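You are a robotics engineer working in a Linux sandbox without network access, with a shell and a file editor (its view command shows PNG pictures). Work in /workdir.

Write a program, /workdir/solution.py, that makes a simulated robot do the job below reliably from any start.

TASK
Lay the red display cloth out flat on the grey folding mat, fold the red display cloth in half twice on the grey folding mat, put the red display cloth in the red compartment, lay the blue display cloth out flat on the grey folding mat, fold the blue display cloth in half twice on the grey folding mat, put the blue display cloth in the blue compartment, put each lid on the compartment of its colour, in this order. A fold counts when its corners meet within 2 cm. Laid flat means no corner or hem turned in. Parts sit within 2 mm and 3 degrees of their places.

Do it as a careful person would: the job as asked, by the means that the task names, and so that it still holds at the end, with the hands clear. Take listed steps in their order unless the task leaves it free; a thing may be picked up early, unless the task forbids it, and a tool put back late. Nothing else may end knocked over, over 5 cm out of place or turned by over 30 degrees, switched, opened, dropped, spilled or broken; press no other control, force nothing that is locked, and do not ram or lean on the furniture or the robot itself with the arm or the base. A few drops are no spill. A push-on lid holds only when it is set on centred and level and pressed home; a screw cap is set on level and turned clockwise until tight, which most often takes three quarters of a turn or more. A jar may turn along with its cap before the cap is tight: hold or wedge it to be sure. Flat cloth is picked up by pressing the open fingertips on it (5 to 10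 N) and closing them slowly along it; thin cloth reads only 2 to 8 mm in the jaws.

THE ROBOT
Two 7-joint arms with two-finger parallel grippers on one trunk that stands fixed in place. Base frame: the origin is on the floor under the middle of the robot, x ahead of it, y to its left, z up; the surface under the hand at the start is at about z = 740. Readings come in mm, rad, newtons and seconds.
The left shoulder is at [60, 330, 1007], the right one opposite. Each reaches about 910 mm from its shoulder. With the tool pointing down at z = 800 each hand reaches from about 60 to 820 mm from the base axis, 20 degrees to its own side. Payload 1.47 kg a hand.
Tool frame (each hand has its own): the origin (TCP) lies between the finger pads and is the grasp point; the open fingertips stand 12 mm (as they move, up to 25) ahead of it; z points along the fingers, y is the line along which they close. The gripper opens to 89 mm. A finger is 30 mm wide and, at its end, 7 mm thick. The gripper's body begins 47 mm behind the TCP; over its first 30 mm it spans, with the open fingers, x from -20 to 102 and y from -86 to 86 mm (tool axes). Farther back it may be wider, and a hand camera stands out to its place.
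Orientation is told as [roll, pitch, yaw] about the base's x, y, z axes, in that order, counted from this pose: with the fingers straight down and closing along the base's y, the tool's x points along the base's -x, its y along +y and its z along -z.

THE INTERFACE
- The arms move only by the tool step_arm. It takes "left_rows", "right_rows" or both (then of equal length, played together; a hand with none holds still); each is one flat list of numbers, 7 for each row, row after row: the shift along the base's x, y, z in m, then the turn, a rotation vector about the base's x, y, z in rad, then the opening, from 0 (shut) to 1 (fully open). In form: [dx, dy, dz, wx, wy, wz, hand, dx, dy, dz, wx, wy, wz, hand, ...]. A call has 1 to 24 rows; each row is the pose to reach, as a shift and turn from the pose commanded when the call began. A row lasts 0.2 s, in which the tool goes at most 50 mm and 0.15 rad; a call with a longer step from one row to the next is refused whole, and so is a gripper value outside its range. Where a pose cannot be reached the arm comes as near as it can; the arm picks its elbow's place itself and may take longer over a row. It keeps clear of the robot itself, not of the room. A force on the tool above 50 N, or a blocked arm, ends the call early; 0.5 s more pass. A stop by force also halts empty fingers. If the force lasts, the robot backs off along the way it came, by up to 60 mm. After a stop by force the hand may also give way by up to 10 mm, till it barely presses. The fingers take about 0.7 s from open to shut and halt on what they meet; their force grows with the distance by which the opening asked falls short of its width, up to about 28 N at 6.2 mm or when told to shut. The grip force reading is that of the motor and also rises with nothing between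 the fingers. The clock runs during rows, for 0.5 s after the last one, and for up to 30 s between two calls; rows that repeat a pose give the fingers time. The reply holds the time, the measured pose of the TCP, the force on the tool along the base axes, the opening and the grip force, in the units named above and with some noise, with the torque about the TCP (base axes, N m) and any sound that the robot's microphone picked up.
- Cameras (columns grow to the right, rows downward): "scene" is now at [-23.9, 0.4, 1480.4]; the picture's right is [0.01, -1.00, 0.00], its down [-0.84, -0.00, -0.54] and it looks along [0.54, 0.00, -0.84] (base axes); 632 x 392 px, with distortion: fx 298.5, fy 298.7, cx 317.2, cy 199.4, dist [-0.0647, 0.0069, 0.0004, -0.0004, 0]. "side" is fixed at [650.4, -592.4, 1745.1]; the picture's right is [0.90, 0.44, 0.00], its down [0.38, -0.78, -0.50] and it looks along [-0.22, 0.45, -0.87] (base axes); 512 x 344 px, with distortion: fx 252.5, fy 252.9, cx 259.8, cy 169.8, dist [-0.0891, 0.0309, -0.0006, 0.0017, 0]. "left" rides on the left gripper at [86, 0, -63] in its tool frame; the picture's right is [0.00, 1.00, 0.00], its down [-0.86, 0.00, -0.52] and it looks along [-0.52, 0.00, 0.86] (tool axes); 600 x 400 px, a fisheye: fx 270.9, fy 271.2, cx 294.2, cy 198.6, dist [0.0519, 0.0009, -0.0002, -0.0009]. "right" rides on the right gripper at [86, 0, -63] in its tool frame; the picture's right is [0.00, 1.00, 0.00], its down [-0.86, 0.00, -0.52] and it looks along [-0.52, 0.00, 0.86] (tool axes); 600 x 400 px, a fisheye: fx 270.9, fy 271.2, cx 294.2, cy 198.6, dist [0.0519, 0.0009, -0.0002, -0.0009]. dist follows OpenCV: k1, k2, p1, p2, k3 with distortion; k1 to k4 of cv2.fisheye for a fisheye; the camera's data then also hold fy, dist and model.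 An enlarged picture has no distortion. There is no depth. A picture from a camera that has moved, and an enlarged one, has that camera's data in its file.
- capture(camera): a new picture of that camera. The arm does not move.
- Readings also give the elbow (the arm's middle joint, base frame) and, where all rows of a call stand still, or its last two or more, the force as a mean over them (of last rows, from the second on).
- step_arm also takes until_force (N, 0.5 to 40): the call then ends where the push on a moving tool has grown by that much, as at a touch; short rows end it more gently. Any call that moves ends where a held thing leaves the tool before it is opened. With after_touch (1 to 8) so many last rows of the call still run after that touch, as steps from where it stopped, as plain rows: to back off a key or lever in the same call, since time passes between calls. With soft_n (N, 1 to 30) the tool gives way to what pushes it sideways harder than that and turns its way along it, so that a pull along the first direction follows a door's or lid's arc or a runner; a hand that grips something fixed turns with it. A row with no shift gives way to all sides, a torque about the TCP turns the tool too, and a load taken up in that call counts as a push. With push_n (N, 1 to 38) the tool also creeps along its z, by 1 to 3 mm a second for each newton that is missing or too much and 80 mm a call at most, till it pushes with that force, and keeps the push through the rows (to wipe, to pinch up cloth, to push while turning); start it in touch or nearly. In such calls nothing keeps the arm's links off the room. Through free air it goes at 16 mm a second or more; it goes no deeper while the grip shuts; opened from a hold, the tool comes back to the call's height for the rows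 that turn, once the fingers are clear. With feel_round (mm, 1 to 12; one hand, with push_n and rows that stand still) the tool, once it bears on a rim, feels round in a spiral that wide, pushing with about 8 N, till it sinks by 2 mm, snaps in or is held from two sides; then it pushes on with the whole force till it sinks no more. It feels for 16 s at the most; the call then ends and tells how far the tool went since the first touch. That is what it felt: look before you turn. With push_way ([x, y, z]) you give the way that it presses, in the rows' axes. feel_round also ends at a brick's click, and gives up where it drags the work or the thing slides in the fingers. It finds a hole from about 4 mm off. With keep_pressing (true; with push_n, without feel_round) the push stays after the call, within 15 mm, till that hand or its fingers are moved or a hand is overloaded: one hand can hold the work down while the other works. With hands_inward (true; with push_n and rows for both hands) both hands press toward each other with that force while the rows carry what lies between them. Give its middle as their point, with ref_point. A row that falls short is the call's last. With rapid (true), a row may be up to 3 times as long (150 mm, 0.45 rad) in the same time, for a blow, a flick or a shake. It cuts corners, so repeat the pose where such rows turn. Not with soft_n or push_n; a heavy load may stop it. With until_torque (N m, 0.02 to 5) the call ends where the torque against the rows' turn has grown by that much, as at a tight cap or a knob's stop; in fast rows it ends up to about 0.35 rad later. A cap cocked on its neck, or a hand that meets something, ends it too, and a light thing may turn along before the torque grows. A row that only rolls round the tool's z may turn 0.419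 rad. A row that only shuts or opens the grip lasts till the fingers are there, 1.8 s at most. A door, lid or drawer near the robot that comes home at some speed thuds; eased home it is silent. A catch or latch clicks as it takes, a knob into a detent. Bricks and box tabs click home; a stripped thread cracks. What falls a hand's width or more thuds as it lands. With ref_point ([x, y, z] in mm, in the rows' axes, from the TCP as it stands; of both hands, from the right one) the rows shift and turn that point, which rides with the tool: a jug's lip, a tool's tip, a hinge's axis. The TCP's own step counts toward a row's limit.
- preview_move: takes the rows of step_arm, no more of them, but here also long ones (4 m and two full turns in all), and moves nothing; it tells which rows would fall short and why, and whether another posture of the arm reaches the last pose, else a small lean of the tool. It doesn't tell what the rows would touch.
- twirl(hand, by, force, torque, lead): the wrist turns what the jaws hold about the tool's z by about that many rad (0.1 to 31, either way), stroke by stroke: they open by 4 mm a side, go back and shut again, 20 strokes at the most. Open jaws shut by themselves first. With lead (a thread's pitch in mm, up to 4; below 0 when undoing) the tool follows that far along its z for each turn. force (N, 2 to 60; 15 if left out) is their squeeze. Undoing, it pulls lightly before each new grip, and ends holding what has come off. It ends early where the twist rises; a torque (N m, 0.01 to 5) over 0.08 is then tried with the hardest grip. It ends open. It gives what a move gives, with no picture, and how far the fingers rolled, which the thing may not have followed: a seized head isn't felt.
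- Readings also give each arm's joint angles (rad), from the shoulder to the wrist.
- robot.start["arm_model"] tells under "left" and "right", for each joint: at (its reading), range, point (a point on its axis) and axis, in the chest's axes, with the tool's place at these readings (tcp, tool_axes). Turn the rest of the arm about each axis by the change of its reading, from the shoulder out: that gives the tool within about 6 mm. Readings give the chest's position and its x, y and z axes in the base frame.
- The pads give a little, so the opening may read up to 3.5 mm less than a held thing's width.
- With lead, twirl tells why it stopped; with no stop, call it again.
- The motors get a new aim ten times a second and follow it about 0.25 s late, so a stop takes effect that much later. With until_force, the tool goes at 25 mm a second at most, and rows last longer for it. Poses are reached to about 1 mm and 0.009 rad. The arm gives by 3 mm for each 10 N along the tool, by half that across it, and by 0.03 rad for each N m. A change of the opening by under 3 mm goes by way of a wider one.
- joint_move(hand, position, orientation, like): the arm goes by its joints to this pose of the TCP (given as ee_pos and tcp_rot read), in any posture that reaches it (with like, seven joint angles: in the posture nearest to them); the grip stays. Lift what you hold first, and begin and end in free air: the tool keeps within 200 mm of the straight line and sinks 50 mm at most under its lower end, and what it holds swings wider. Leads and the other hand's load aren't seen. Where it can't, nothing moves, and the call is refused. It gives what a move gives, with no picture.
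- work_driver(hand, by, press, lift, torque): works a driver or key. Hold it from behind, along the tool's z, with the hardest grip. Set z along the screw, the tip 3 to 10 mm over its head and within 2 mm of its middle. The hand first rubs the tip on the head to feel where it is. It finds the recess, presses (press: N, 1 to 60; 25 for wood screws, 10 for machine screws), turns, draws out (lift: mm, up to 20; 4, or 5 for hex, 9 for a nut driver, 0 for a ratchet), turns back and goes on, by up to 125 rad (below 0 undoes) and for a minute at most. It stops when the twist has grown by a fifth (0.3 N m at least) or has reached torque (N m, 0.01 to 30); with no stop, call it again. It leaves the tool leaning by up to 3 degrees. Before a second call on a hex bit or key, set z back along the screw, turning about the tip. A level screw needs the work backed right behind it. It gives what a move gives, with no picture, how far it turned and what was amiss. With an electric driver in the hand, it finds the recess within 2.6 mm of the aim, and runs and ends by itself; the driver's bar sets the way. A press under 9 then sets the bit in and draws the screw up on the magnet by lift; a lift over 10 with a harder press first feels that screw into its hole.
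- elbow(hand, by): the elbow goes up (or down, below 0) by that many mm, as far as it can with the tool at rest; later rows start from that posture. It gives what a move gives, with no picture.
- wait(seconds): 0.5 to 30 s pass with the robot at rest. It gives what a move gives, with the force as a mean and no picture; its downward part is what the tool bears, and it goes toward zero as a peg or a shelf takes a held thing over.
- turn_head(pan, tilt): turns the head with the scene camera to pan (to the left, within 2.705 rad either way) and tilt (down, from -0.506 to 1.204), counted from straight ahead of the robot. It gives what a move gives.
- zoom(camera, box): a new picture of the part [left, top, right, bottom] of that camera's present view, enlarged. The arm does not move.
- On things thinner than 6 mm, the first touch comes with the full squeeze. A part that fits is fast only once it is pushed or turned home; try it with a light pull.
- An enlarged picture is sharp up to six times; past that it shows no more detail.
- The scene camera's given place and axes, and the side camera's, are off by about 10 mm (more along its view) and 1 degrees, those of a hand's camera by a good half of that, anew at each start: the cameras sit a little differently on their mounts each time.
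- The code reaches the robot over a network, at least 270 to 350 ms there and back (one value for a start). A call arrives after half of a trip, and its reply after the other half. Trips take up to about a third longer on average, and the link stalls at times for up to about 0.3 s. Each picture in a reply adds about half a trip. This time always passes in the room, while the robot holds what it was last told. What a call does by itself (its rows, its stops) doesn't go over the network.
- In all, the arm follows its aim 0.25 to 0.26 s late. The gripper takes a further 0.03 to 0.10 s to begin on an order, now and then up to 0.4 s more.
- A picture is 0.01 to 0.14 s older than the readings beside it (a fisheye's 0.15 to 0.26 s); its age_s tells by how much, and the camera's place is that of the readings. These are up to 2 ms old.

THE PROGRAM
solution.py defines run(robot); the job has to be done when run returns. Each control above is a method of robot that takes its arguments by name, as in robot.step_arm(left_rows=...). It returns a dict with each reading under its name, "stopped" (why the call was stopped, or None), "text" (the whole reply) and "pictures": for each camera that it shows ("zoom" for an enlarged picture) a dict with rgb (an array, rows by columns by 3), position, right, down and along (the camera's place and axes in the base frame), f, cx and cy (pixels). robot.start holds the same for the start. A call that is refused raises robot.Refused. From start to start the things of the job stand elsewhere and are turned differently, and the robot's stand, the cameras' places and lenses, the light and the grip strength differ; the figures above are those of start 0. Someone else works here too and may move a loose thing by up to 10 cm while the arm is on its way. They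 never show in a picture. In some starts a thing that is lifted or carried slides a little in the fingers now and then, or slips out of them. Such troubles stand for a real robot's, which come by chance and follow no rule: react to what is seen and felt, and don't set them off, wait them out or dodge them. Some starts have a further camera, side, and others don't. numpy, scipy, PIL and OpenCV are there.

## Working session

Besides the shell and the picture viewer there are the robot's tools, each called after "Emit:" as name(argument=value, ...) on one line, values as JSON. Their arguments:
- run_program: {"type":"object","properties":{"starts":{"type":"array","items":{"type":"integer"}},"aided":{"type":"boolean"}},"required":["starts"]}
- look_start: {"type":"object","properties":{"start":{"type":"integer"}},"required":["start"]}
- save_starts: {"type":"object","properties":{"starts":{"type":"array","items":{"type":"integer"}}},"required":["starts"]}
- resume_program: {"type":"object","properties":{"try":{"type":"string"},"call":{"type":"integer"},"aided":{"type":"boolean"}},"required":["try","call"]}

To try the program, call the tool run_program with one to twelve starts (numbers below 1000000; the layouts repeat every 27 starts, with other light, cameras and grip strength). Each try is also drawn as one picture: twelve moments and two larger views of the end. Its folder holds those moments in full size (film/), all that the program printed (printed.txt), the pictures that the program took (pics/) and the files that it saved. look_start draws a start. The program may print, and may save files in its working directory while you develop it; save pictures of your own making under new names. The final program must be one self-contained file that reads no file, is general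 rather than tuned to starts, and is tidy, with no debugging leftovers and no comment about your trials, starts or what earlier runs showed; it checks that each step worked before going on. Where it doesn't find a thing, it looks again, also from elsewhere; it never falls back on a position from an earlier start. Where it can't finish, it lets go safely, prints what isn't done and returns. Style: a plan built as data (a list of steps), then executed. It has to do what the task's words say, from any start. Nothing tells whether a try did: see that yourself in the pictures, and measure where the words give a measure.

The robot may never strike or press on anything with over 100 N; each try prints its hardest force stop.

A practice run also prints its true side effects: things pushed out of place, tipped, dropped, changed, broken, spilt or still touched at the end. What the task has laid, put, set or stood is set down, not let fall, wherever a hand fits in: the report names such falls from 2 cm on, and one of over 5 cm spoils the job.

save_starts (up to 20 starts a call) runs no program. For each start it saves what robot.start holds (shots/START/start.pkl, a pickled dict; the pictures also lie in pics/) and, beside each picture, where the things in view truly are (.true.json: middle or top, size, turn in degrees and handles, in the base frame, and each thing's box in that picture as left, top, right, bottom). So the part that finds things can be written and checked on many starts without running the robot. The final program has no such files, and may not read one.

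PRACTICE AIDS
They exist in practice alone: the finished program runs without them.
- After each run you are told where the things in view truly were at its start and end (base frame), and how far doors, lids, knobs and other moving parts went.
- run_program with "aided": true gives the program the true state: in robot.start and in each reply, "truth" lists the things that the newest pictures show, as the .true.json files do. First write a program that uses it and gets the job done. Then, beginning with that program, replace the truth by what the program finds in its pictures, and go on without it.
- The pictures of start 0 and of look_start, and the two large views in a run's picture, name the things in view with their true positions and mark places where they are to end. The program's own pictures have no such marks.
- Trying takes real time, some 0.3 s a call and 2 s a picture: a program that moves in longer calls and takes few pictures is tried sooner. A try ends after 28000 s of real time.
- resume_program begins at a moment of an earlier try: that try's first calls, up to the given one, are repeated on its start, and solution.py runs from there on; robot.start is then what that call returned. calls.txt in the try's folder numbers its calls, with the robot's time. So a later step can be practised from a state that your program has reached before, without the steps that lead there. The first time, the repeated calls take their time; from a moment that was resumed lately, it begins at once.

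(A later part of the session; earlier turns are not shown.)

```bash
cd /workdir; sed -n 1,345p dev/job.py
```

```text
# ---------------------------------------------------------------- the steps

HEAD_TURNS = ((0.0, 0.0), (0.45, 0.0), (-0.45, 0.0), (0.0, -0.3))
EMPTY_WIDTH, PACKET_WIDTH, PROPPED_WIDTH, BUNCHED_WIDTH = 0.6, 2.95, 6.8, 8.8
FLATTEN_ROUNDS = 12
PRESSED_SIDE = RIGHT
STROKE_CLEARANCE = {1: 2.5, 2: 5.5, 4: 4.3}
# A fold goes through stations, each a share of the way and a height. It ends with the hand leaning ahead by lean and the
# fingertips at height over the mat. lead, ahead and to the left, makes up for what the hem falls short when it is let go.
FOLD_RISE, FOLD_FALL = ((0.1, 36), (0.3, 72), (0.5, 84)), ((0.65, 76), (0.85, 46), (0.97, 20))
Fold = namedtuple("Fold", "layers lean height lead")
FIRST_FOLD, SECOND_FOLD = Fold(2, 0.0, 10.4, (0, 0)), Fold(4, 0.85, 36, (2, -4))
FROM_OPEN_CORNER, OFF_THE_MIDDLE = 69, 26
# The folded cloth's way into the box: how far short of its place the hand is, and how high over the box's floor.
TO_THE_WALL, OVER_THE_WALL, DOWN_INSIDE = ((185, 41),), ((145, 60), (50, 62)), ((5, 36), (0, 10))
CAMERAS_OUT = {hand: SIDE[hand] * np.pi / 2 for hand in HANDS}
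SEATED_Z = BOX_TOP + LID_THICKNESS - PLUG_DEPTH
LID_NUDGES = ((0, 0), (0, 0), (1, 1), (-1, -1), (1, -1), (-1, 1))


class Job:
    """The steps of the plan. Each one checks its result and raises Setback if that isn't right."""

    def __init__(self, robot):
        self.robot = robot
        self.arms = Arms(robot)
        self.eyes = Eyes(robot, self.arms)
        self.mat = self.box = self.work = self.cloth = self.layers = self.view = self.lid_taken_at = None
        self.cloth_outline = {}

    # Finding things

    def head_views(self, xy):
        """Views from the head, the first one aimed at xy and the others round it."""
        for pan, tilt in HEAD_TURNS:
            aim = np.array([heading(xy) + pan, min(np.arctan2(740, np.linalg.norm(xy)), 1.15) + tilt])
            if distance(aim, self.arms.reading["head pan, tilt"]) > 0.1:
                self.arms.reading = self.robot.turn_head(pan=float(aim[0]), tilt=float(aim[1]))
            yield self.eyes.look("scene")

    def overviews(self, xy, hand):
        """Wide views of the table round xy: from the head, from the hand, then from the head again as it turns."""
        from_head = self.head_views(self.mat.xy)
        yield next(from_head)
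        for facing in (-0.8, 0.8):
            yield self.look_down(xy, hand=hand, height=450, facing=self.arms.bearing(hand, xy) + facing)
        yield from from_head

    def look_down(self, xy, radius=None, hand=None, height=410, facing=None, offset=(0.0, 0.0)):
        arms = self.arms
        hand = hand or min(HANDS, key=lambda hand: arms.range_to(hand, xy))
        if facing is None:
            facing = np.clip(arms.pose[hand].facing, arms.bearing(hand, xy) - 1.8, arms.bearing(hand, xy) + 1.8)
        arms.travel({hand: arms.vantage(hand, xy, height, facing, offset), OTHER[hand]: arms.aside(OTHER[hand], xy)})
        return self.eyes.look(hand, ring(xy, radius) if radius else None)

    def survey(self):
        """Finds the mat and uses it to true up the cameras and the fingertips' height."""
        arms = self.arms
        ahead = np.array([540.0, 0.0])
        arms.travel({hand: arms.aside(hand, ahead).shifted(z=100) for hand in HANDS})
        for view in self.head_views(ahead):
            mat = find_mat(view)
            if mat:
                break
        else:
            raise Setback("the mat is not to be seen")
        pictures = [("scene", self.eyes.look("scene", ring(mat.xy, 290)).picture)]
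        for hand in HANDS:
            bearing = arms.bearing(hand, mat.xy)
            for facing in bearing + np.sign(arms.pose[hand].facing - bearing) * np.array([2.0, 0.0, -2.0]):
                pictures.append((hand, self.look_down(mat.xy, 260, hand, 390, facing, 150 * towards(facing)).picture))
        self.mat, seen = self.eyes.calibrate(pictures, mat)
        if min(seen) < 0.3:
            raise Setback("the cameras do not agree about the mat")
        self.work = Spot(*self.mat.at(np.clip(self.mat.local((480, 0)), (-46, -12), (35, 5))), self.mat.yaw)
        hover = {hand: Pose(self.work.at((-60, SIDE[hand] * 95)), MAT_Z + 12, SIDE[hand] * 1.4, opening=30) for hand in HANDS}
        arms.travel(hover)
        for hand, pose in hover.items():
            if not arms.attempt({hand: pose.shifted(z=-24)}, speed=8, until_force=3):
                raise Setback("the mat was not felt")
            arms.height_error[hand] += arms.pose[hand].z - MAT_Z
            arms.take_bearings([hand])
            arms.move({hand: pose})
        self.see_box()

    def search_cloth(self, colour):
        self.clear_view(self.mat.xy)
        for view in self.overviews(self.mat.at((0, 250)), "left"):
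            found = {each_colour: find_cloth(view, each_colour, self.mat.xy, 600, 3, self.box) for each_colour in COLOURS}
            self.cloth_outline.update({name: outline for name, outline in found.items() if outline is not None})
            if found[colour] is not None:
                return found[colour].mean(axis=0)
        return None

    def see_cloth(self, colour, near=None, radius=215, **vantage):
        """Looks at the cloth from above, and searches for it if it is not wholly within the radius."""
        for _ in range(4):
            near = self.search_cloth(colour) if near is None else near
            if near is None:
                break
            view = self.look_down(near, radius, **vantage)
            outline = find_cloth(view, colour, near, radius + 20, 1, self.box)
            if outline is not None and np.linalg.norm(outline - near, axis=1).max() < radius:
                self.cloth_outline[colour], self.cloth, self.view = outline, Cloth(outline), view
                return self.cloth
            near, radius = None if outline is None else enclosing(outline)[0].xy, 230
        self.strip_fingers()
        raise Unfolded(f"the {colour} cloth is not to be seen on the table")

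    def see_box(self, hand="right"):
        """Measures the box from above, and searches for it if it is not where it was."""
        for _ in range(3):
            if self.box is None:
                self.clear_view(self.mat.at((0, -200)))
                sights = (find_box(view, self.mat.xy) for view in self.overviews(self.mat.at((0, -280)), hand))
                self.box = next((box for box, seen in sights if seen > 0.55), None)
            if self.box:
                view = self.look_down(self.box.xy, 230, hand, 380, self.facing_along(hand, self.box.xy, self.box.yaw + np.pi / 2))
                box, seen = BOX.fit(view, self.box)
                self.box = box if seen > 0.65 else None
            if self.box:
                return view
        raise Setback("the box is not to be seen")

    def box_stands(self, leeway):
        """Whether the head still sees the box where it was measured."""
        box, seen = BOX.fit(self.eyes.look("scene", ring(self.box.xy, 230)), self.box, (10, 4))
        return seen > 0.3 and distance(box.xy, self.box.xy) < leeway and abs(box.yaw - self.box.yaw) < leeway / 170

    def clear_view(self, xy):
        self.arms.travel({hand: self.arms.aside(hand, xy).shifted(z=130) for hand in HANDS})

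    def facing_along(self, hand, xy, direction):
        bearing = self.arms.bearing(hand, xy)
        options = [facing for facing in direction + np.pi * np.arange(-3, 4) if abs(facing - bearing) < WRIST_ROLL - 0.3]
        return min(options, key=lambda facing: abs(facing - self.arms.pose[hand].facing))

    # Handling cloth

    def ground(self, xy):
        return MAT_Z if (np.abs(self.mat.local(xy)) < MAT.size / 2 + 22).all() else TABLE_Z

    def astride(self, grip, facing):
        """The pose with one finger on the cloth and the other beside its hem."""
        depth, margin, _, tilt, _ = grip.pinch
        xy = grip.xy + grip.inward * (depth - margin) / 2
        facing += wrap(heading(grip.inward) + np.pi / 2 - facing, np.pi)
        return Pose(xy, self.ground(xy), facing, tilt * grip.inward, depth + margin)

    @staticmethod
    def closed(grip, pose):
        """The pose in which the fingers meet that began astride the grip."""
        return pose.shifted(grip.inward * pose.opening * (grip.pinch.meet - 0.5)).but(opening=3.3, lean=grip.inward * grip.pinch.last_tilt)

    def effort(self, hand, grip, pose):
        """How awkward a pinch is for the arm; infinite if it is too much so, or if the box or the mat's edge is in the way."""
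        rock = self.arms.rock(hand, [pose, self.closed(grip, pose)])
        fits = (rock is not None and self.arms.range_to(hand, pose.xy) > NEAREST_REACH and self.arms.can_face(hand, pose)
                and not self.stubs_on_box(grip, pose) and not self.stubs_on_mat(grip))
        return 6 * np.linalg.norm(rock) if fits else np.inf

    def stubs_on_box(self, grip, pose):
        room = 20 + 25 * np.abs(self.box.axes @ grip.inward)
        return grip.pinch != PLEAT and (np.abs(self.box.local(pose.xy)) < BOX.size / 2 + room).all()

    def stubs_on_mat(self, grip):
        """Whether the inner finger would begin on the table and run into the mat's edge."""
        first, last = ((np.abs(self.mat.local(grip.xy + depth * grip.inward + np.outer((-0.5, 0.5), FINGER_WIDTH * across(grip.inward))))
                        - MAT.size / 2).max(axis=1).min() for depth in (grip.pinch.depth, -grip.pinch.margin))
        return first > -5 and last < min(4, first - 3)

    def deal_out(self, grips):
        """Gives the grips to the hands. Returns the grips and poses by hand, or None if the arms can't take them."""
        options = []
        if len(grips) == 1:
            for hand, extra in (("left", 0), ("right", 4)):
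                pose = self.astride(grips[0], self.facing_along(hand, grips[0].xy, heading(grips[0].inward) + np.pi / 2))
                options.append((self.effort(hand, grips[0], pose) + extra, {hand: grips[0]}, {hand: pose}))
        for (left, right), cameras_out in product(permutations(grips, 2), product((1, -1), repeat=2)):
            turn = wrap(heading(left.xy - right.xy) - np.pi / 2)
            dealt = {"left": left, "right": right}
            poses = {hand: self.astride(dealt[hand], turn + out * SIDE[hand] * np.pi / 2) for hand, out in zip(HANDS, cameras_out)}
            if abs(turn) < 2.0 and self.arms.clearance(poses) > 14:
                effort = sum(self.effort(hand, dealt[hand], poses[hand]) for hand in HANDS)
                with suppress(Setback):
                    if effort < np.inf and self.arms.route(self.pinch_stages(dealt, poses)[0]):
                        options.append((effort + abs(turn) - 0.3 * sum(cameras_out), dealt, poses))
        effort, *best = min(options, key=lambda option: option[0], default=(np.inf,))
        return best if effort < np.inf else None

    def pinch_stages(self, grips, poses):
        """The poses of a pinch, each by hand: above the cloth, pressed on it, and with the fingers met."""
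        arms = self.arms
        above, pressed, met = {}, {}, {}
        for hand, pose in poses.items():
            stages = [pose, pose, self.closed(grips[hand], pose)]
            rock = arms.rock(hand, stages)
            if rock is None or self.stubs_on_box(grips[hand], pose):
                raise Unfolded("the cloth lies out of reach")
            press = -2 - arms.range_to(hand, pose.xy) / 130
            above[hand], pressed[hand], met[hand] = (stage.but(lean=stage.lean + rock).shifted(30 * rock, z)
                                                     for stage, z in zip(stages, (20, press, press)))
        return above, pressed, met

    def pinch(self, grips, poses):
        """Presses the fingers down astride the hem, closes them slowly and lifts it a little."""
        arms = self.arms
        above, pressed, met = self.pinch_stages(grips, poses)
        arms.travel({**{OTHER[hand]: arms.aside(OTHER[hand], pose.xy) for hand, pose in poses.items()}, **above})
        arms.take_bearings(poses)
        shut = each(met, lambda pose: pose.but(opening=0).shifted(z=1))
        stopped = arms.attempt((pressed, 5), (met, max(pose.opening / grips[hand].pinch.step for hand, pose in poses.items())),
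                               (each(met, lambda pose: pose.shifted(z=0.5)), 2), (shut, 2))
        for shift in (3, 6, -3):
            propped = {hand: pose.shifted(grips[hand].inward * shift) for hand, pose in met.items()
                       if arms.width(hand) > PROPPED_WIDTH and grips[hand].pinch.meet == 0}
            if stopped or propped:
                shut.update(each(propped, lambda pose: pose.but(opening=0)))
                stopped = arms.attempt(({**shut, **each(propped, lambda pose: pose.but(opening=17).shifted(z=1))}, 3), (shut, 4))
        raised = {hand: pose.shifted(grips[hand].inward * 12 * abs(grips[hand].pinch.meet - 0.5), 24) for hand, pose in shut.items()}
        if arms.attempt(raised, speed=80):
            arms.move(raised, least_rows=2)
        self.check_holding(poses)

    def check_holding(self, hands):
        if min(map(self.arms.width, hands)) < EMPTY_WIDTH:
            raise Setback("the cloth is not in the fingers")

    def release(self, hands, away, opening=16):
        """Opens the fingers a little and draws them off the hem."""
        self.check_holding(hands)
        opened = {hand: self.arms.pose[hand].shifted(3 * away).but(opening=opening) for hand in hands}
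        self.arms.move((opened, 3), (each(opened, lambda pose: pose.shifted(8 * away - 35 * pose.lean, 40 - 20 * np.linalg.norm(pose.lean))), 3))

    def put_back(self, grips, layers):
        """Sets a hem that was badly pinched down again and strokes it flat."""
        way = unit(sum(grip.inward for grip in grips.values()))
        held = {hand: self.arms.pose[hand].shifted(-6 * way).but(z=MAT_Z + 10, lean=(0, 0)) for hand in grips}
        self.arms.move(held, least_rows=2)
        self.release(grips, -way, 22)
        self.stroke(grips, each(held, lambda pose: pose.facing), layers, 17 + max(grip.pinch.depth for grip in grips.values()))

    def stroke(self, hems, facings, layers, length=40):
        """Pins the cloth with one finger while the other one, just clear of it, strokes the hem out flat."""
        arms = self.arms

        def spread(opening, clear=STROKE_CLEARANCE[layers]):
            lean = min(clear / (opening + FINGER_THICKNESS + 2), 0.2)
            return {hand: Pose(hem.xy + hem.inward * (length + 11 - opening / 2), MAT_Z + 1.6 * layers - 2.2,
                               self.astride(hem, facings[hand]).facing, -lean * hem.inward, opening) for hand, hem in hems.items()}

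        above = each(spread(length / 4), lambda pose: pose.shifted(z=34))
        if max(distance(pose.xy, arms.pose[hand].xy) for hand, pose in above.items()) < 90:
            arms.move(above, least_rows=3)
        else:
            arms.travel({**{OTHER[hand]: arms.aside(OTHER[hand], pose.xy) for hand, pose in above.items()}, **above})
        arms.take_bearings(hems)
        peeled = spread(length + 16, 8)
        arms.move((spread(length / 4), 4), spread(0.43 * length), spread(0.68 * length), spread(length - 4), spread(length, 0),
                  (spread(length, 0), 4), spread(length + 3, 6), peeled, (each(peeled, lambda pose: pose.shifted(z=32)), 4), least_rows=2)

    def smooth_corners(self, cloth):
        near_right, far_right, far_left, near_left = cloth.corners()
        for corners in ((far_left, near_right), (near_left, far_right)):
            hems = {hand: Grip(corner, unit(cloth.middle - corner)) for hand, corner in zip(HANDS, corners)}
            self.stroke(hems, CAMERAS_OUT, 1)

    def let_go(self):
        """Sets down whatever the hands still hold, a lid where it came from and cloth on the mat, and opens them."""
        arms = self.arms
        holding = {hand: pose for hand, pose in arms.pose.items() if pose.opening == 0 and arms.width(hand) >= EMPTY_WIDTH}
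        with suppress(Setback, self.robot.Refused):
            if holding and self.lid_taken_at:
                arms.travel({"right": self.lid_taken_at.shifted(z=15)})
                arms.attempt({"right": self.lid_taken_at.shifted(z=-2)}, speed=20, until_force=4)
            elif holding:
                inward = self.mat.axes[1] * max(0, -110 - min(self.mat.local(pose.xy)[1] for pose in holding.values()))
                if inward.any():
                    arms.travel(each(arms.pose, lambda pose: pose.shifted(inward).but(z=max(pose.z, CLEAR_Z))))
                arms.attempt(each(holding, lambda pose: pose.shifted(inward).but(z=MAT_Z + 12)), speed=120)
        self.lid_taken_at = None
        arms.attempt(each(arms.pose, lambda pose: pose.but(opening=max(pose.opening, 40)).shifted(z=4)), least_rows=3)

    def strip_fingers(self):
        """Frees cloth that may have caught on a finger: each hand trails over the mat and lifts off while the other presses."""
        arms = self.arms
        for hand in HANDS:
            other, side = OTHER[hand], SIDE[hand]
            high = Pose(self.work.at((0, -side * 130)), MAT_Z + 1.4 * CLOTH_SIDE, CAMERAS_OUT[hand], opening=30)
            low = high.but(xy=self.work.at((0, side * 115)), z=MAT_Z + 12)
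            pin = Pose(self.work.at((0, -side * 92)), MAT_Z - 4, CAMERAS_OUT[other], opening=30)
            arms.travel({hand: high, other: arms.aside(other, high.xy)})
            arms.move({hand: high.shifted(z=-130)}, {hand: low})
            arms.travel({other: pin.shifted(z=30)})
            arms.attempt({other: pin}, speed=15, until_force=5)
            arms.attempt({hand: low.shifted(z=230)}, until_force=8)

    # Laying out flat

    def lay_flat(self, colour):
        """Hangs the cloth from ever better grips and drags it down on the mat till it lies flat."""
        near, let_go, spreads, misses = None, [], [], 0
        for done in range(FLATTEN_ROUNDS):
            cloth = self.see_cloth(colour, near)
            if self.in_the_way(OTHER[colour]):
                self.pull_aside(OTHER[colour])
                cloth = self.see_cloth(colour)
            if cloth.lies_open() and self.on_mat(cloth):
                self.smooth_corners(cloth)
                cloth = self.see_cloth(colour, cloth.middle)
                if cloth.lies_flat(max(0, done - 6)) and self.on_mat(cloth):
                    return
            options = cloth.pairs(let_go, spreads) + cloth.single_grips([*let_go, *self.cloth_outline.get(OTHER[colour], [])[::10]])
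            grips, poses = self.first_to_suit(options, deeper(HEM, misses % 4))
            try:
                spreads = spreads + [cloth.spread] if len(grips) == 2 else []
                self.pinch(grips, poses)
                near, let_go = self.spread_out() if len(grips) == 2 else self.drag_out(colour, *grips)
                misses = 0
            except Setback as setback:
                print(f"Trying again: {setback}.")
                near = np.mean([self.arms.pose[hand].xy for hand in grips] + [cloth.middle], axis=0)
                let_go, misses = [grip.xy for grip in grips.values()] * 2, misses + 1
                self.let_go()
        raise Setback(f"the {colour} cloth does not come flat")

    def first_to_suit(self, options, pinch=HEM):
        for grips in options:
            dealt = self.deal_out([grip._replace(pinch=pinch) for grip in grips])
            if dealt:
                return dealt
        raise Setback("the cloth lies out of reach")

    def in_the_way(self, colour):
        """Whether the last look showed a cloth that is still to be done on the middle of the mat."""
        top = TopView(self.view, self.work.at((10, 0)), 145, MAT_Z, 3)
        return colour in self.cloth_outline and any(True for _ in top.patches(colour, 300))

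    def pull_aside(self, colour):
        cloth = self.see_cloth(colour)
        grips, poses = self.first_to_suit(sorted(cloth.single_grips([]), key=lambda option: -option[0].xy[1]))
        self.pinch(grips, poses)
```

```bash
cd /workdir; sed -n 345,680p dev/job.py; cat dev/plan.py
```

```text
        self.pinch(grips, poses)
        for hand in grips:
            held = self.arms.pose[hand].but(lean=(0, 0))
            goal = held.but(xy=self.work.at((110, 420 if hand == "left" else 200)), z=MAT_Z + 12)
            self.arms.move({hand: held.shifted(z=60)}, {hand: goal.shifted(z=60), OTHER[hand]: self.arms.aside(OTHER[hand], goal.xy)},
                           {hand: goal})
        self.let_go()

    def on_mat(self, cloth, leeway=60):
        """Whether the cloth lies on the mat, and squarely enough before the robot to be folded."""
        turn = wrap(cloth.yaw - self.work.yaw, np.pi / 2)
        return (np.abs(self.mat.local(cloth.outline)) < MAT.size / 2).all() and abs(turn) < 0.3 and distance(cloth.middle, self.work.xy) < leeway

    def drag_out(self, colour, hand):
        """Hangs the cloth from one hand and trails it across the mat. Returns its middle and where it was let go."""
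        def crowding(lane):
            other = self.cloth_outline.get(OTHER[colour])
            room = np.inf if other is None else cdist(np.linspace(*lane, 9), other).min()
            return max(0, 120 - room) + max(0, self.arms.range_to(hand, lane[1]) - 680) + max(0, 330 - self.arms.range_to(hand, lane[0]))

        side = SIDE[hand]
        start, end = min(((self.mat.at((a, 65 + side * 195)), self.mat.at((b, 65 - side * 160)))
                          for a in (-60, -100, -140, -20, 20) for b in (-40, -90, -140)), key=crowding)
        way = unit(end - start)
        held = self.arms.pose[hand].but(lean=(0, 0))
        hanging = held.but(xy=start, z=MAT_Z + 1.5 * CLOTH_SIDE, facing=self.facing_along(hand, (start + end) / 2, heading(way) + np.pi / 2))
        self.arms.move({hand: held.shifted(z=120)},
                       {hand: held.blend(hanging, 0.4).but(z=hanging.z), OTHER[hand]: self.arms.aside(OTHER[hand], end)},
                       {hand: hanging})
        self.check_holding([hand])
        self.arms.move({hand: hanging.but(xy=start + 15 * way, z=hanging.z - 60)},
                       {hand: hanging.but(xy=end, z=MAT_Z + 8)}, speed=220)
        self.release([hand], way)
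        return end - 0.6 * CLOTH_SIDE * way, [end + 15 * way]

    def spread_out(self):
        """Stretches the cloth between the hands and trails it toward the robot. Returns as drag_out does."""
        arms, work = self.arms, self.work
        held = dict(arms.pose)
        middle, gap = (held["left"].xy + held["right"].xy) / 2, held["left"].xy - held["right"].xy
        turn, span, aside = wrap(work.yaw + np.pi / 2 - heading(gap)), np.linalg.norm(gap) - 8, 0.0
        facings = {hand: pose.facing + turn + wrap(work.yaw + np.pi / 2 - pose.facing - turn, np.pi) for hand, pose in held.items()}

        def abreast(ahead, height):
            return {hand: Pose(work.at((ahead, aside + SIDE[hand] * span / 2)), MAT_Z + height, facings[hand],
                               -SIDE[hand] * splay * work.axes[1]) for hand in HANDS}

        def swung(t):
            frame = Spot(*(middle + t * (work.xy - middle)), work.yaw - (1 - t) * turn)
            return {hand: held[hand].blend(pose, t).but(xy=frame.at((0, SIDE[hand] * span / 2)), z=pose.z - 200 * (1 - t) ** 2)
                    for hand, pose in abreast(0, 280).items()}

        for splay in (0, 0.15, 0.3):
            swing = [swung(t) for t in np.linspace(0, 1, 6)]
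            if arms.keeps_apart(arms.rows(swing)):
                break
        arms.move(*swing)
        self.check_holding(HANDS)
        narrowest, span = span, 1.45 * CLOTH_SIDE
        arms.attempt(abreast(0, 280), speed=22, until_force=2.5)
        self.check_holding(HANDS)
        span = max(narrowest, distance(arms.pose["left"].xy, arms.pose["right"].xy) - 8)
        end, aside = 22 - CLOTH_SIDE / 2, max(0.0, span - CLOTH_SIDE) / 2
        arms.move(abreast(10, 280), abreast(end + 300, 275), abreast(end + 285, 225), abreast(end + 55, 40), abreast(end, 15), speed=200)
        self.release(HANDS, -work.axes[0])
        return work.at((-15, aside)), [work.at((end - 15, aside + SIDE[hand] * (span / 2 + 15))) for hand in HANDS]

    # Folding

    def fold_over(self, colour, grips, poses, corners, flap, fold):
        """Pinches a hem and carries it in an arc onto the opposite corners, which are measured again on the way.

        corners tells by hand which one it holds and which one it aims at. flap is the length of hem in the fingers,
        less what has slipped where they read thin. Returns the corners that it has covered.
        """
        arms = self.arms
        self.pinch(grips, poses)
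        held = {hand: arms.pose[hand].but(lean=(0, 0)) for hand in poses}
        facings, way = each(held, lambda pose: pose.facing), unit(sum(grip.inward for grip in grips.values()))
        if max(map(arms.width, poses)) > BUNCHED_WIDTH:
            self.put_back(grips, fold.layers // 2)
            raise Setback("the hem has bunched up in the fingers")
        slipped = {hand: np.interp(arms.width(hand), (1.7, 2.5), (7, 0)) for hand in poses}
        beside = {hand: across(way) * ((grips[hand].xy - own) @ across(way) + fold.lead[1]) + way * (fold.lead[0] - flap + slipped[hand])
                  for hand, (own, _) in corners.items()}
        goals = {hand: aim + beside[hand] for hand, (_, aim) in corners.items()}

        def arc(stations):
            return [{hand: pose.but(xy=pose.xy + t * (goals[hand] - pose.xy), z=MAT_Z + z, lean=-way * fold.lean * np.clip(3 * t - 1.5, 0, 1))
                     for hand, pose in held.items()} for t, z in stations]

        arms.move(*arc(FOLD_RISE), speed=150)
        self.check_holding(poses)
        covered = {hand: find_corner(self.eyes.look(hand), colour, aim - 15 * way, self.cloth.yaw, aim - self.cloth.middle, self.box)
                   for hand, (_, aim) in corners.items()}
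        goals = {hand: corner + beside[hand] for hand, corner in covered.items()}
        radius = np.mean([distance(goals[hand], pose.xy) for hand, pose in held.items()]) / 2
        arms.move(*arc([(t, z) for t, z in FOLD_FALL if z > fold.height + 5]), speed=150)
        arms.take_bearings(poses)
        arms.move(*arc([(0.5 + np.sqrt(1 - (fold.height / radius) ** 2) / 2, fold.height)]), least_rows=2)
        self.release(poses, way, 12 + 2 * fold.layers)
        self.stroke({hand: Grip(goal + flap * way, -way) for hand, goal in goals.items()}, facings, fold.layers, flap + 17)
        return list(covered.values())

    def fold(self, colour, move, pinch, is_ready):
        """Makes the folding move, again if it fails and leaves the cloth as it was. Returns what the move returns."""
        for misses in range(4):
            if not is_ready(self.cloth) or not self.on_mat(self.cloth, 110):
                break
            try:
                return move(colour, deeper(pinch, misses % 3), *self.cloth.corners())
            except Setback as setback:
                print(f"Trying again: {setback}.")
                self.let_go()
            self.see_cloth(colour, self.cloth.middle)
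        raise Unfolded(f"the {colour} cloth no longer lies ready for it")

    def check_corners(self, colour, cloth, view, corners, z, hidden=()):
        """Makes sure that the layers meet at the corners, with a margin for their thickness."""
        self.layers = {corner: cloth.layers(view, corner, z, hidden) for corner in corners}
        gap = max(pdist(points).max() for points in self.layers.values())
        if gap > CORNERS_MEET - 2:
            raise Unfolded(f"the corners of the {colour} cloth are {gap:.0f} mm apart")

    def fold_once(self, colour):
        covered = self.fold(colour, self.halve, HEM, Cloth.lies_open)
        if not self.see_cloth(colour, self.cloth.middle).lies_halved():
            raise Unfolded(f"the {colour} cloth does not lie in half")
        self.check_corners(colour, self.cloth, self.view, (FAR_RIGHT, FAR_LEFT), MAT_Z + 1, covered)

    def fold_again(self, colour):
        covered = self.fold(colour, self.quarter, TWO_LAYERS, Cloth.lies_halved)
        self.see_packet(colour, covered - self.mat.axes.sum(axis=0) * CLOTH_SIDE / 4, covered + self.layers[FAR_LEFT])
        self.press_crease()

    def see_packet(self, colour, near, hidden=()):
        """Looks at the twice folded cloth from above its open corner and makes sure that it is well folded."""
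        if not self.see_cloth(colour, near, 130, height=330, offset=(50, 70)).lies_quartered():
            raise Unfolded(f"the {colour} cloth does not lie in four")
        self.check_corners(colour, self.cloth, self.view, (FAR_LEFT,), MAT_Z + 1, hidden)

    def halve(self, colour, pinch, near_right, far_right, far_left, near_left):
        grips = {hand: self.cloth.side_grip(NEAR, SIDE[hand] * 15, pinch) for hand in HANDS}
        poses = {hand: self.astride(grip, CAMERAS_OUT[hand]) for hand, grip in grips.items()}
        corners = {"left": (near_left, far_left), "right": (near_right, far_right)}
        return self.fold_over(colour, grips, poses, corners, pinch.depth - 3, FIRST_FOLD)

    def quarter(self, colour, pinch, near_right, far_right, far_left, near_left):
        """Folds the right half onto the left one and strokes the open corner down."""
        grip = self.cloth.side_grip(RIGHT, -FROM_OPEN_CORNER, pinch)
        pose = self.astride(grip, 0)
        hand = "left" if self.effort("left", grip, pose) == 0 else "right"
        if hand == "right":
            self.arms.travel({"left": self.arms.aside("left", far_left)})
        right, left = ((self.layers[corner].min(axis=0) + self.layers[corner].max(axis=0)) / 2 for corner in (FAR_RIGHT, FAR_LEFT))
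        covered, = self.fold_over(colour, {hand: grip}, {hand: pose}, {hand: (far_right + right - left, far_left)}, pinch.depth, SECOND_FOLD)
        corner = Grip(covered, unit(across(grip.inward) - grip.inward))
        self.stroke({hand: corner}, {hand: self.facing_along(hand, corner.xy, heading(corner.inward) + np.pi / 2)}, 4, 56)
        return covered

    def press_crease(self):
        """Runs the two fingers apart along the first crease, so that the folded cloth keeps its shape when carried."""
        arms = self.arms
        edge = self.cloth.side_grip(PRESSED_SIDE, 56 if PRESSED_SIDE == NEAR else -56)
        xy = edge.xy + 9 * edge.inward
        hand = min(HANDS, key=lambda hand: arms.range_to(hand, self.cloth.middle))
        low = Pose(xy, MAT_Z + 5.4, self.facing_along(hand, xy, heading(edge.inward)), opening=4)
        arms.travel({hand: low.shifted(z=32), OTHER[hand]: arms.aside(OTHER[hand], xy)})
        arms.take_bearings([hand])
        arms.move(*(({hand: low.but(opening=opening).shifted(z=z)}, rows)
                    for opening, z, rows in ((4, 20, 1), (30, 0.5, 5), (84, 0, 8), (86, -1, 3), (86, 32, 3))))

    # Putting away

    def compartment(self, colour):
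        return Spot(*self.box.at(COMPARTMENT_AT[colour]), self.box.yaw)

    def take_packet(self):
        """Pinches the folded cloth by its first crease, in line with the open corner so that no layer lags behind."""
        grips = {"right": self.cloth.side_grip(NEAR, self.cloth.sides()[NEAR] / 2 - OFF_THE_MIDDLE, FOUR_LAYERS)}
        self.pinch(grips, each(grips, lambda grip: self.astride(grip, CAMERAS_OUT["right"])))
        if self.arms.width("right") < PACKET_WIDTH:
            self.put_back(grips, 4)
            raise Setback("the fingers did not get all the layers")
        return grips["right"]

    def carry_packet(self, colour, grip):
        """Swings the folded cloth round on the mat and trails it over the box's wall into its compartment."""
        arms, hand, size = self.arms, "right", self.cloth.sides()

        def way(stations):
            goal, last = self.compartment(colour), grip.pinch.depth - size[RIGHT] / 2 - 9
            return [{hand: Pose(goal.at((2 - OFF_THE_MIDDLE + min(short, 100) / 9, last + short)), BOX_FLOOR + z, goal.yaw)}
                    for short, z in stations]

        held, at_the_wall = arms.pose[hand], way(TO_THE_WALL)[0][hand]
        turning = [{hand: held.blend(at_the_wall, turn).but(xy=held.xy + (at_the_wall.xy - held.xy) * shares - back * grip.inward)}
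                   for turn, shares, back in ((0.15, (0, 0.1), 14), (0.4, (0.05, 0.3), 24), (0.78, (0.4, 0.6), 15), (1, (0.85, 0.85), 0))]
        arms.move(*turning, *way(TO_THE_WALL), speed=100)
        if not self.box_stands(11):
            box, seen = find_box(self.eyes.look("scene", ring(self.box.xy, 330)), self.box.xy)
            if seen < 0.4:
                raise Setback("the box has moved")
            self.box = box
            arms.move(*way(TO_THE_WALL), speed=100)
        self.check_holding([hand])
        arms.move(*way(OVER_THE_WALL), speed=100)
        arms.attempt(*way(DOWN_INSIDE), speed=100, until_force=6)
        self.release([hand], -0.4 * self.box.axes[1], 26)

    def check_packet(self, colour):
        self.see_box()
        place = self.compartment(colour)
        view = self.look_down(place.xy, 135, "right", 330, 0.0, np.array([-45, 45]) @ place.axes)
        outline = find_packet(view, colour, place)
        if outline is None or not Cloth(outline).lies_quartered():
            raise Unfolded(f"the {colour} cloth does not lie folded in its compartment")
        self.check_corners(colour, Cloth(outline), view, (NEAR_LEFT,), BOX_FLOOR + 4)

    def take_out(self, colour):
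        """Pinches up a cloth that lies badly in its compartment and trails it back onto the mat."""
        place = self.compartment(colour)
        for local in ((0, 0), (20, 35), (-25, 35)):
            grip = Grip(place.at(local), place.axes[0], PLEAT)
            pose = self.astride(grip, self.facing_along("right", grip.xy, place.yaw + np.pi / 2)).but(z=BOX_FLOOR + 2)
            with suppress(Setback):
                self.pinch({"right": grip}, {"right": pose})
                self.arms.move({"right": self.arms.pose["right"].shifted(z=120)}, speed=120)
                self.drag_out(colour, "right")
                return

    def stow(self, colour):
        if colour in self.cloth_outline:
            self.see_box()
            self.see_packet(colour, self.cloth.middle)
            grip = self.take_packet()
            try:
                self.carry_packet(colour, grip)
            except Setback as setback:
                self.let_go()
                if self.box.local(self.arms.pose["right"].xy)[1] > BOX_SIZE[1] / 2:
                    raise Unfolded(setback) from None
            del self.cloth_outline[colour]
        try:
            self.check_packet(colour)
        except Unfolded:
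            self.take_out(colour)
            raise

    # Lids

    def see_lid(self, colour):
        for view in self.overviews(self.box.at((0, -200)), "right"):
            lid = find_lid(view, colour, self.box.at((0, -150)), TABLE_Z + LID_THICKNESS)
            if lid:
                view = self.look_down(lid.xy, 190, "right", 300, self.arms.bearing("right", lid.xy))
                lid = find_lid(view, colour, lid.xy, np.clip(lid.z, TABLE_Z + LID_THICKNESS, BOX_TOP))
            if lid:
                return lid
        raise Setback(f"the {colour} lid is not to be seen")

    def take_lid(self, lid):
        """Grips the lid by its knob, after a last look that it is still there, and lifts it. Returns it as lifted."""
        arms, hand = self.arms, "right"
        high = arms.reachable(hand, Pose(lid.xy, CLEAR_Z + 10, arms.bearing(hand, lid.xy), opening=60))
        arms.travel({hand: high.but(z=lid.z + 35)})
        close = lid.fit(self.eyes.look(hand))
        if close.seen < 0.4 or distance(close.middle, lid.middle) > 12:
            raise Setback(f"the {lid.colour} lid has moved")
        arms.take_bearings([hand])
        grasp = high.but(xy=close.xy, z=close.z + 2.5 + 30 * close.tilt, opening=45)
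        self.lid_taken_at = grasp.but(opening=0)
        arms.move(({hand: grasp}, 4), ({hand: grasp.but(opening=18).shifted(z=0.4)}, 4), {hand: self.lid_taken_at})
        if arms.width(hand) < 12:
            raise Setback(f"the {lid.colour} lid's knob was missed")
        return self.carry_lid(close, close.moved((0, 0, 12), Rotation.identity()), speed=40)

    def carry_lid(self, lid, *goals, **options):
        """Moves the hand so that the lid in it goes through the goals. Returns where the lid then should be."""
        arms, hand = self.arms, "right"
        arms.take_bearings([hand])
        start, waypoints = arms.pose[hand], []
        for goal in goals:
            turn = goal.turn * lid.turn.inv()
            waypoints.append({hand: Pose.of_tool(goal.middle + turn.apply(start.tcp - lid.middle), turn * start.rotation, start.facing, 0)})
        trouble = arms.attempt(*waypoints, **options)
        if arms.width(hand) < 12 or (trouble and "until_force" not in options):
            raise Setback(f"the {lid.colour} lid was not carried: {trouble}")
        end = arms.measured(hand)
        turn = end.rotation * start.rotation.inv()
        return lid.moved(end.tcp + turn.apply(lid.middle - start.tcp) - lid.middle, turn)

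    def seat_lid(self, lid):
        """Lines the held lid up just over its compartment and presses it home."""
        def over_seat(height, nudge=(0, 0)):
            yaw = lid.yaw + wrap(self.box.yaw - lid.yaw, np.pi / 2)
            return Lid.level(lid.colour, Spot(*self.compartment(lid.colour).at(nudge), yaw), SEATED_Z + height)

        for nudge in LID_NUDGES:
            lid = self.carry_lid(lid, lid.moved((0, 0, SEATED_Z + 45 - lid.z), Rotation.identity()), over_seat(45), speed=130)
            if not self.box_stands(5):
                back = dict(self.arms.pose)
                self.see_box("left")
                self.arms.travel(back)
                lid = self.carry_lid(lid.fit(self.eyes.look("right")), over_seat(45), speed=130)
            goal = over_seat(PLUG_DEPTH + 3, nudge)
            for _ in range(5):
                lid = lid.fit(self.eyes.look("right"))
                if distance(lid.xy, goal.xy) < 0.5 and abs(lid.z - goal.z) < 2 and (goal.turn * lid.turn.inv()).magnitude() < 0.012:
                    break
                lid = self.carry_lid(lid, goal, speed=40)
            lid = self.carry_lid(lid, over_seat(-6, nudge), speed=8, until_force=8).fit(self.eyes.look("right"))
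            if lid.z < SEATED_Z + 2 and lid.tilt < 0.02:
                return
        raise Setback(f"the {lid.colour} lid does not go home")

    def lid_is_on(self, colour, view):
        seat = Lid.level(colour, self.compartment(colour), SEATED_Z)
        lid = seat.fit(view)
        return (lid.seen > 0.7 and distance(lid.xy, seat.xy) < 1.9 and -6 < lid.z - seat.z < 2
                and (lid.turn * seat.turn.inv()).magnitude() < 0.025)

    def put_lid(self, colour):
        if self.lid_is_on(colour, self.see_box()):
            return
        self.seat_lid(self.take_lid(self.see_lid(colour)))
        opened = self.arms.pose["right"].but(opening=45).shifted(z=0.5)
        self.arms.move(({"right": opened}, 4), ({"right": opened.shifted(z=40)}, 3))
        self.lid_taken_at = None
        if not self.lid_is_on(colour, self.see_box()):
            raise Setback(f"the {colour} lid does not sit right")

    def withdraw(self):
        """Lifts the open hands clear of everything."""
        self.arms.attempt(each(self.arms.pose, lambda pose: pose.but(z=max(pose.z, TABLE_Z + 200))))


# ---------------------------------------------------------------- the plan

# back tells how many steps to go back when the cloth has come unfolded.
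Step = namedtuple("Step", "words action arguments tries back")

PLAN = [
    Step("find the mat and the box", Job.survey, (), 3, 0),
    *(step for colour in COLOURS for step in (
        Step(f"lay the {colour} cloth out flat on the mat", Job.lay_flat, (colour,), 4, 0),
        Step(f"fold the {colour} cloth in half", Job.fold_once, (colour,), 6, 1),
        Step(f"fold the {colour} cloth in half again", Job.fold_again, (colour,), 6, 2),
        Step(f"put the {colour} cloth in the {colour} compartment", Job.stow, (colour,), 6, 3))),
    *(Step(f"put the {colour} lid on the {colour} compartment", Job.put_lid, (colour,), 6, 0) for colour in COLOURS),
]


def run(robot):
    job, done, setbacks = Job(robot), 0, Counter()
    while done < len(PLAN) and setbacks[done] < PLAN[done].tries:
        step = PLAN[done]
        try:
            step.action(job, *step.arguments)
            print(f"Done: {step.words}.")
            done += 1
        except (Setback, robot.Refused) as setback:
            print(f"Could not {step.words}: {setback}.")
            job.let_go()
            setbacks[done] += 1
            if isinstance(setback, Unfolded) and setbacks[done] < step.tries:
                done -= step.back
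    job.withdraw()
    for step in PLAN[done:]:
        print(f"Not done: {step.words}.")
```

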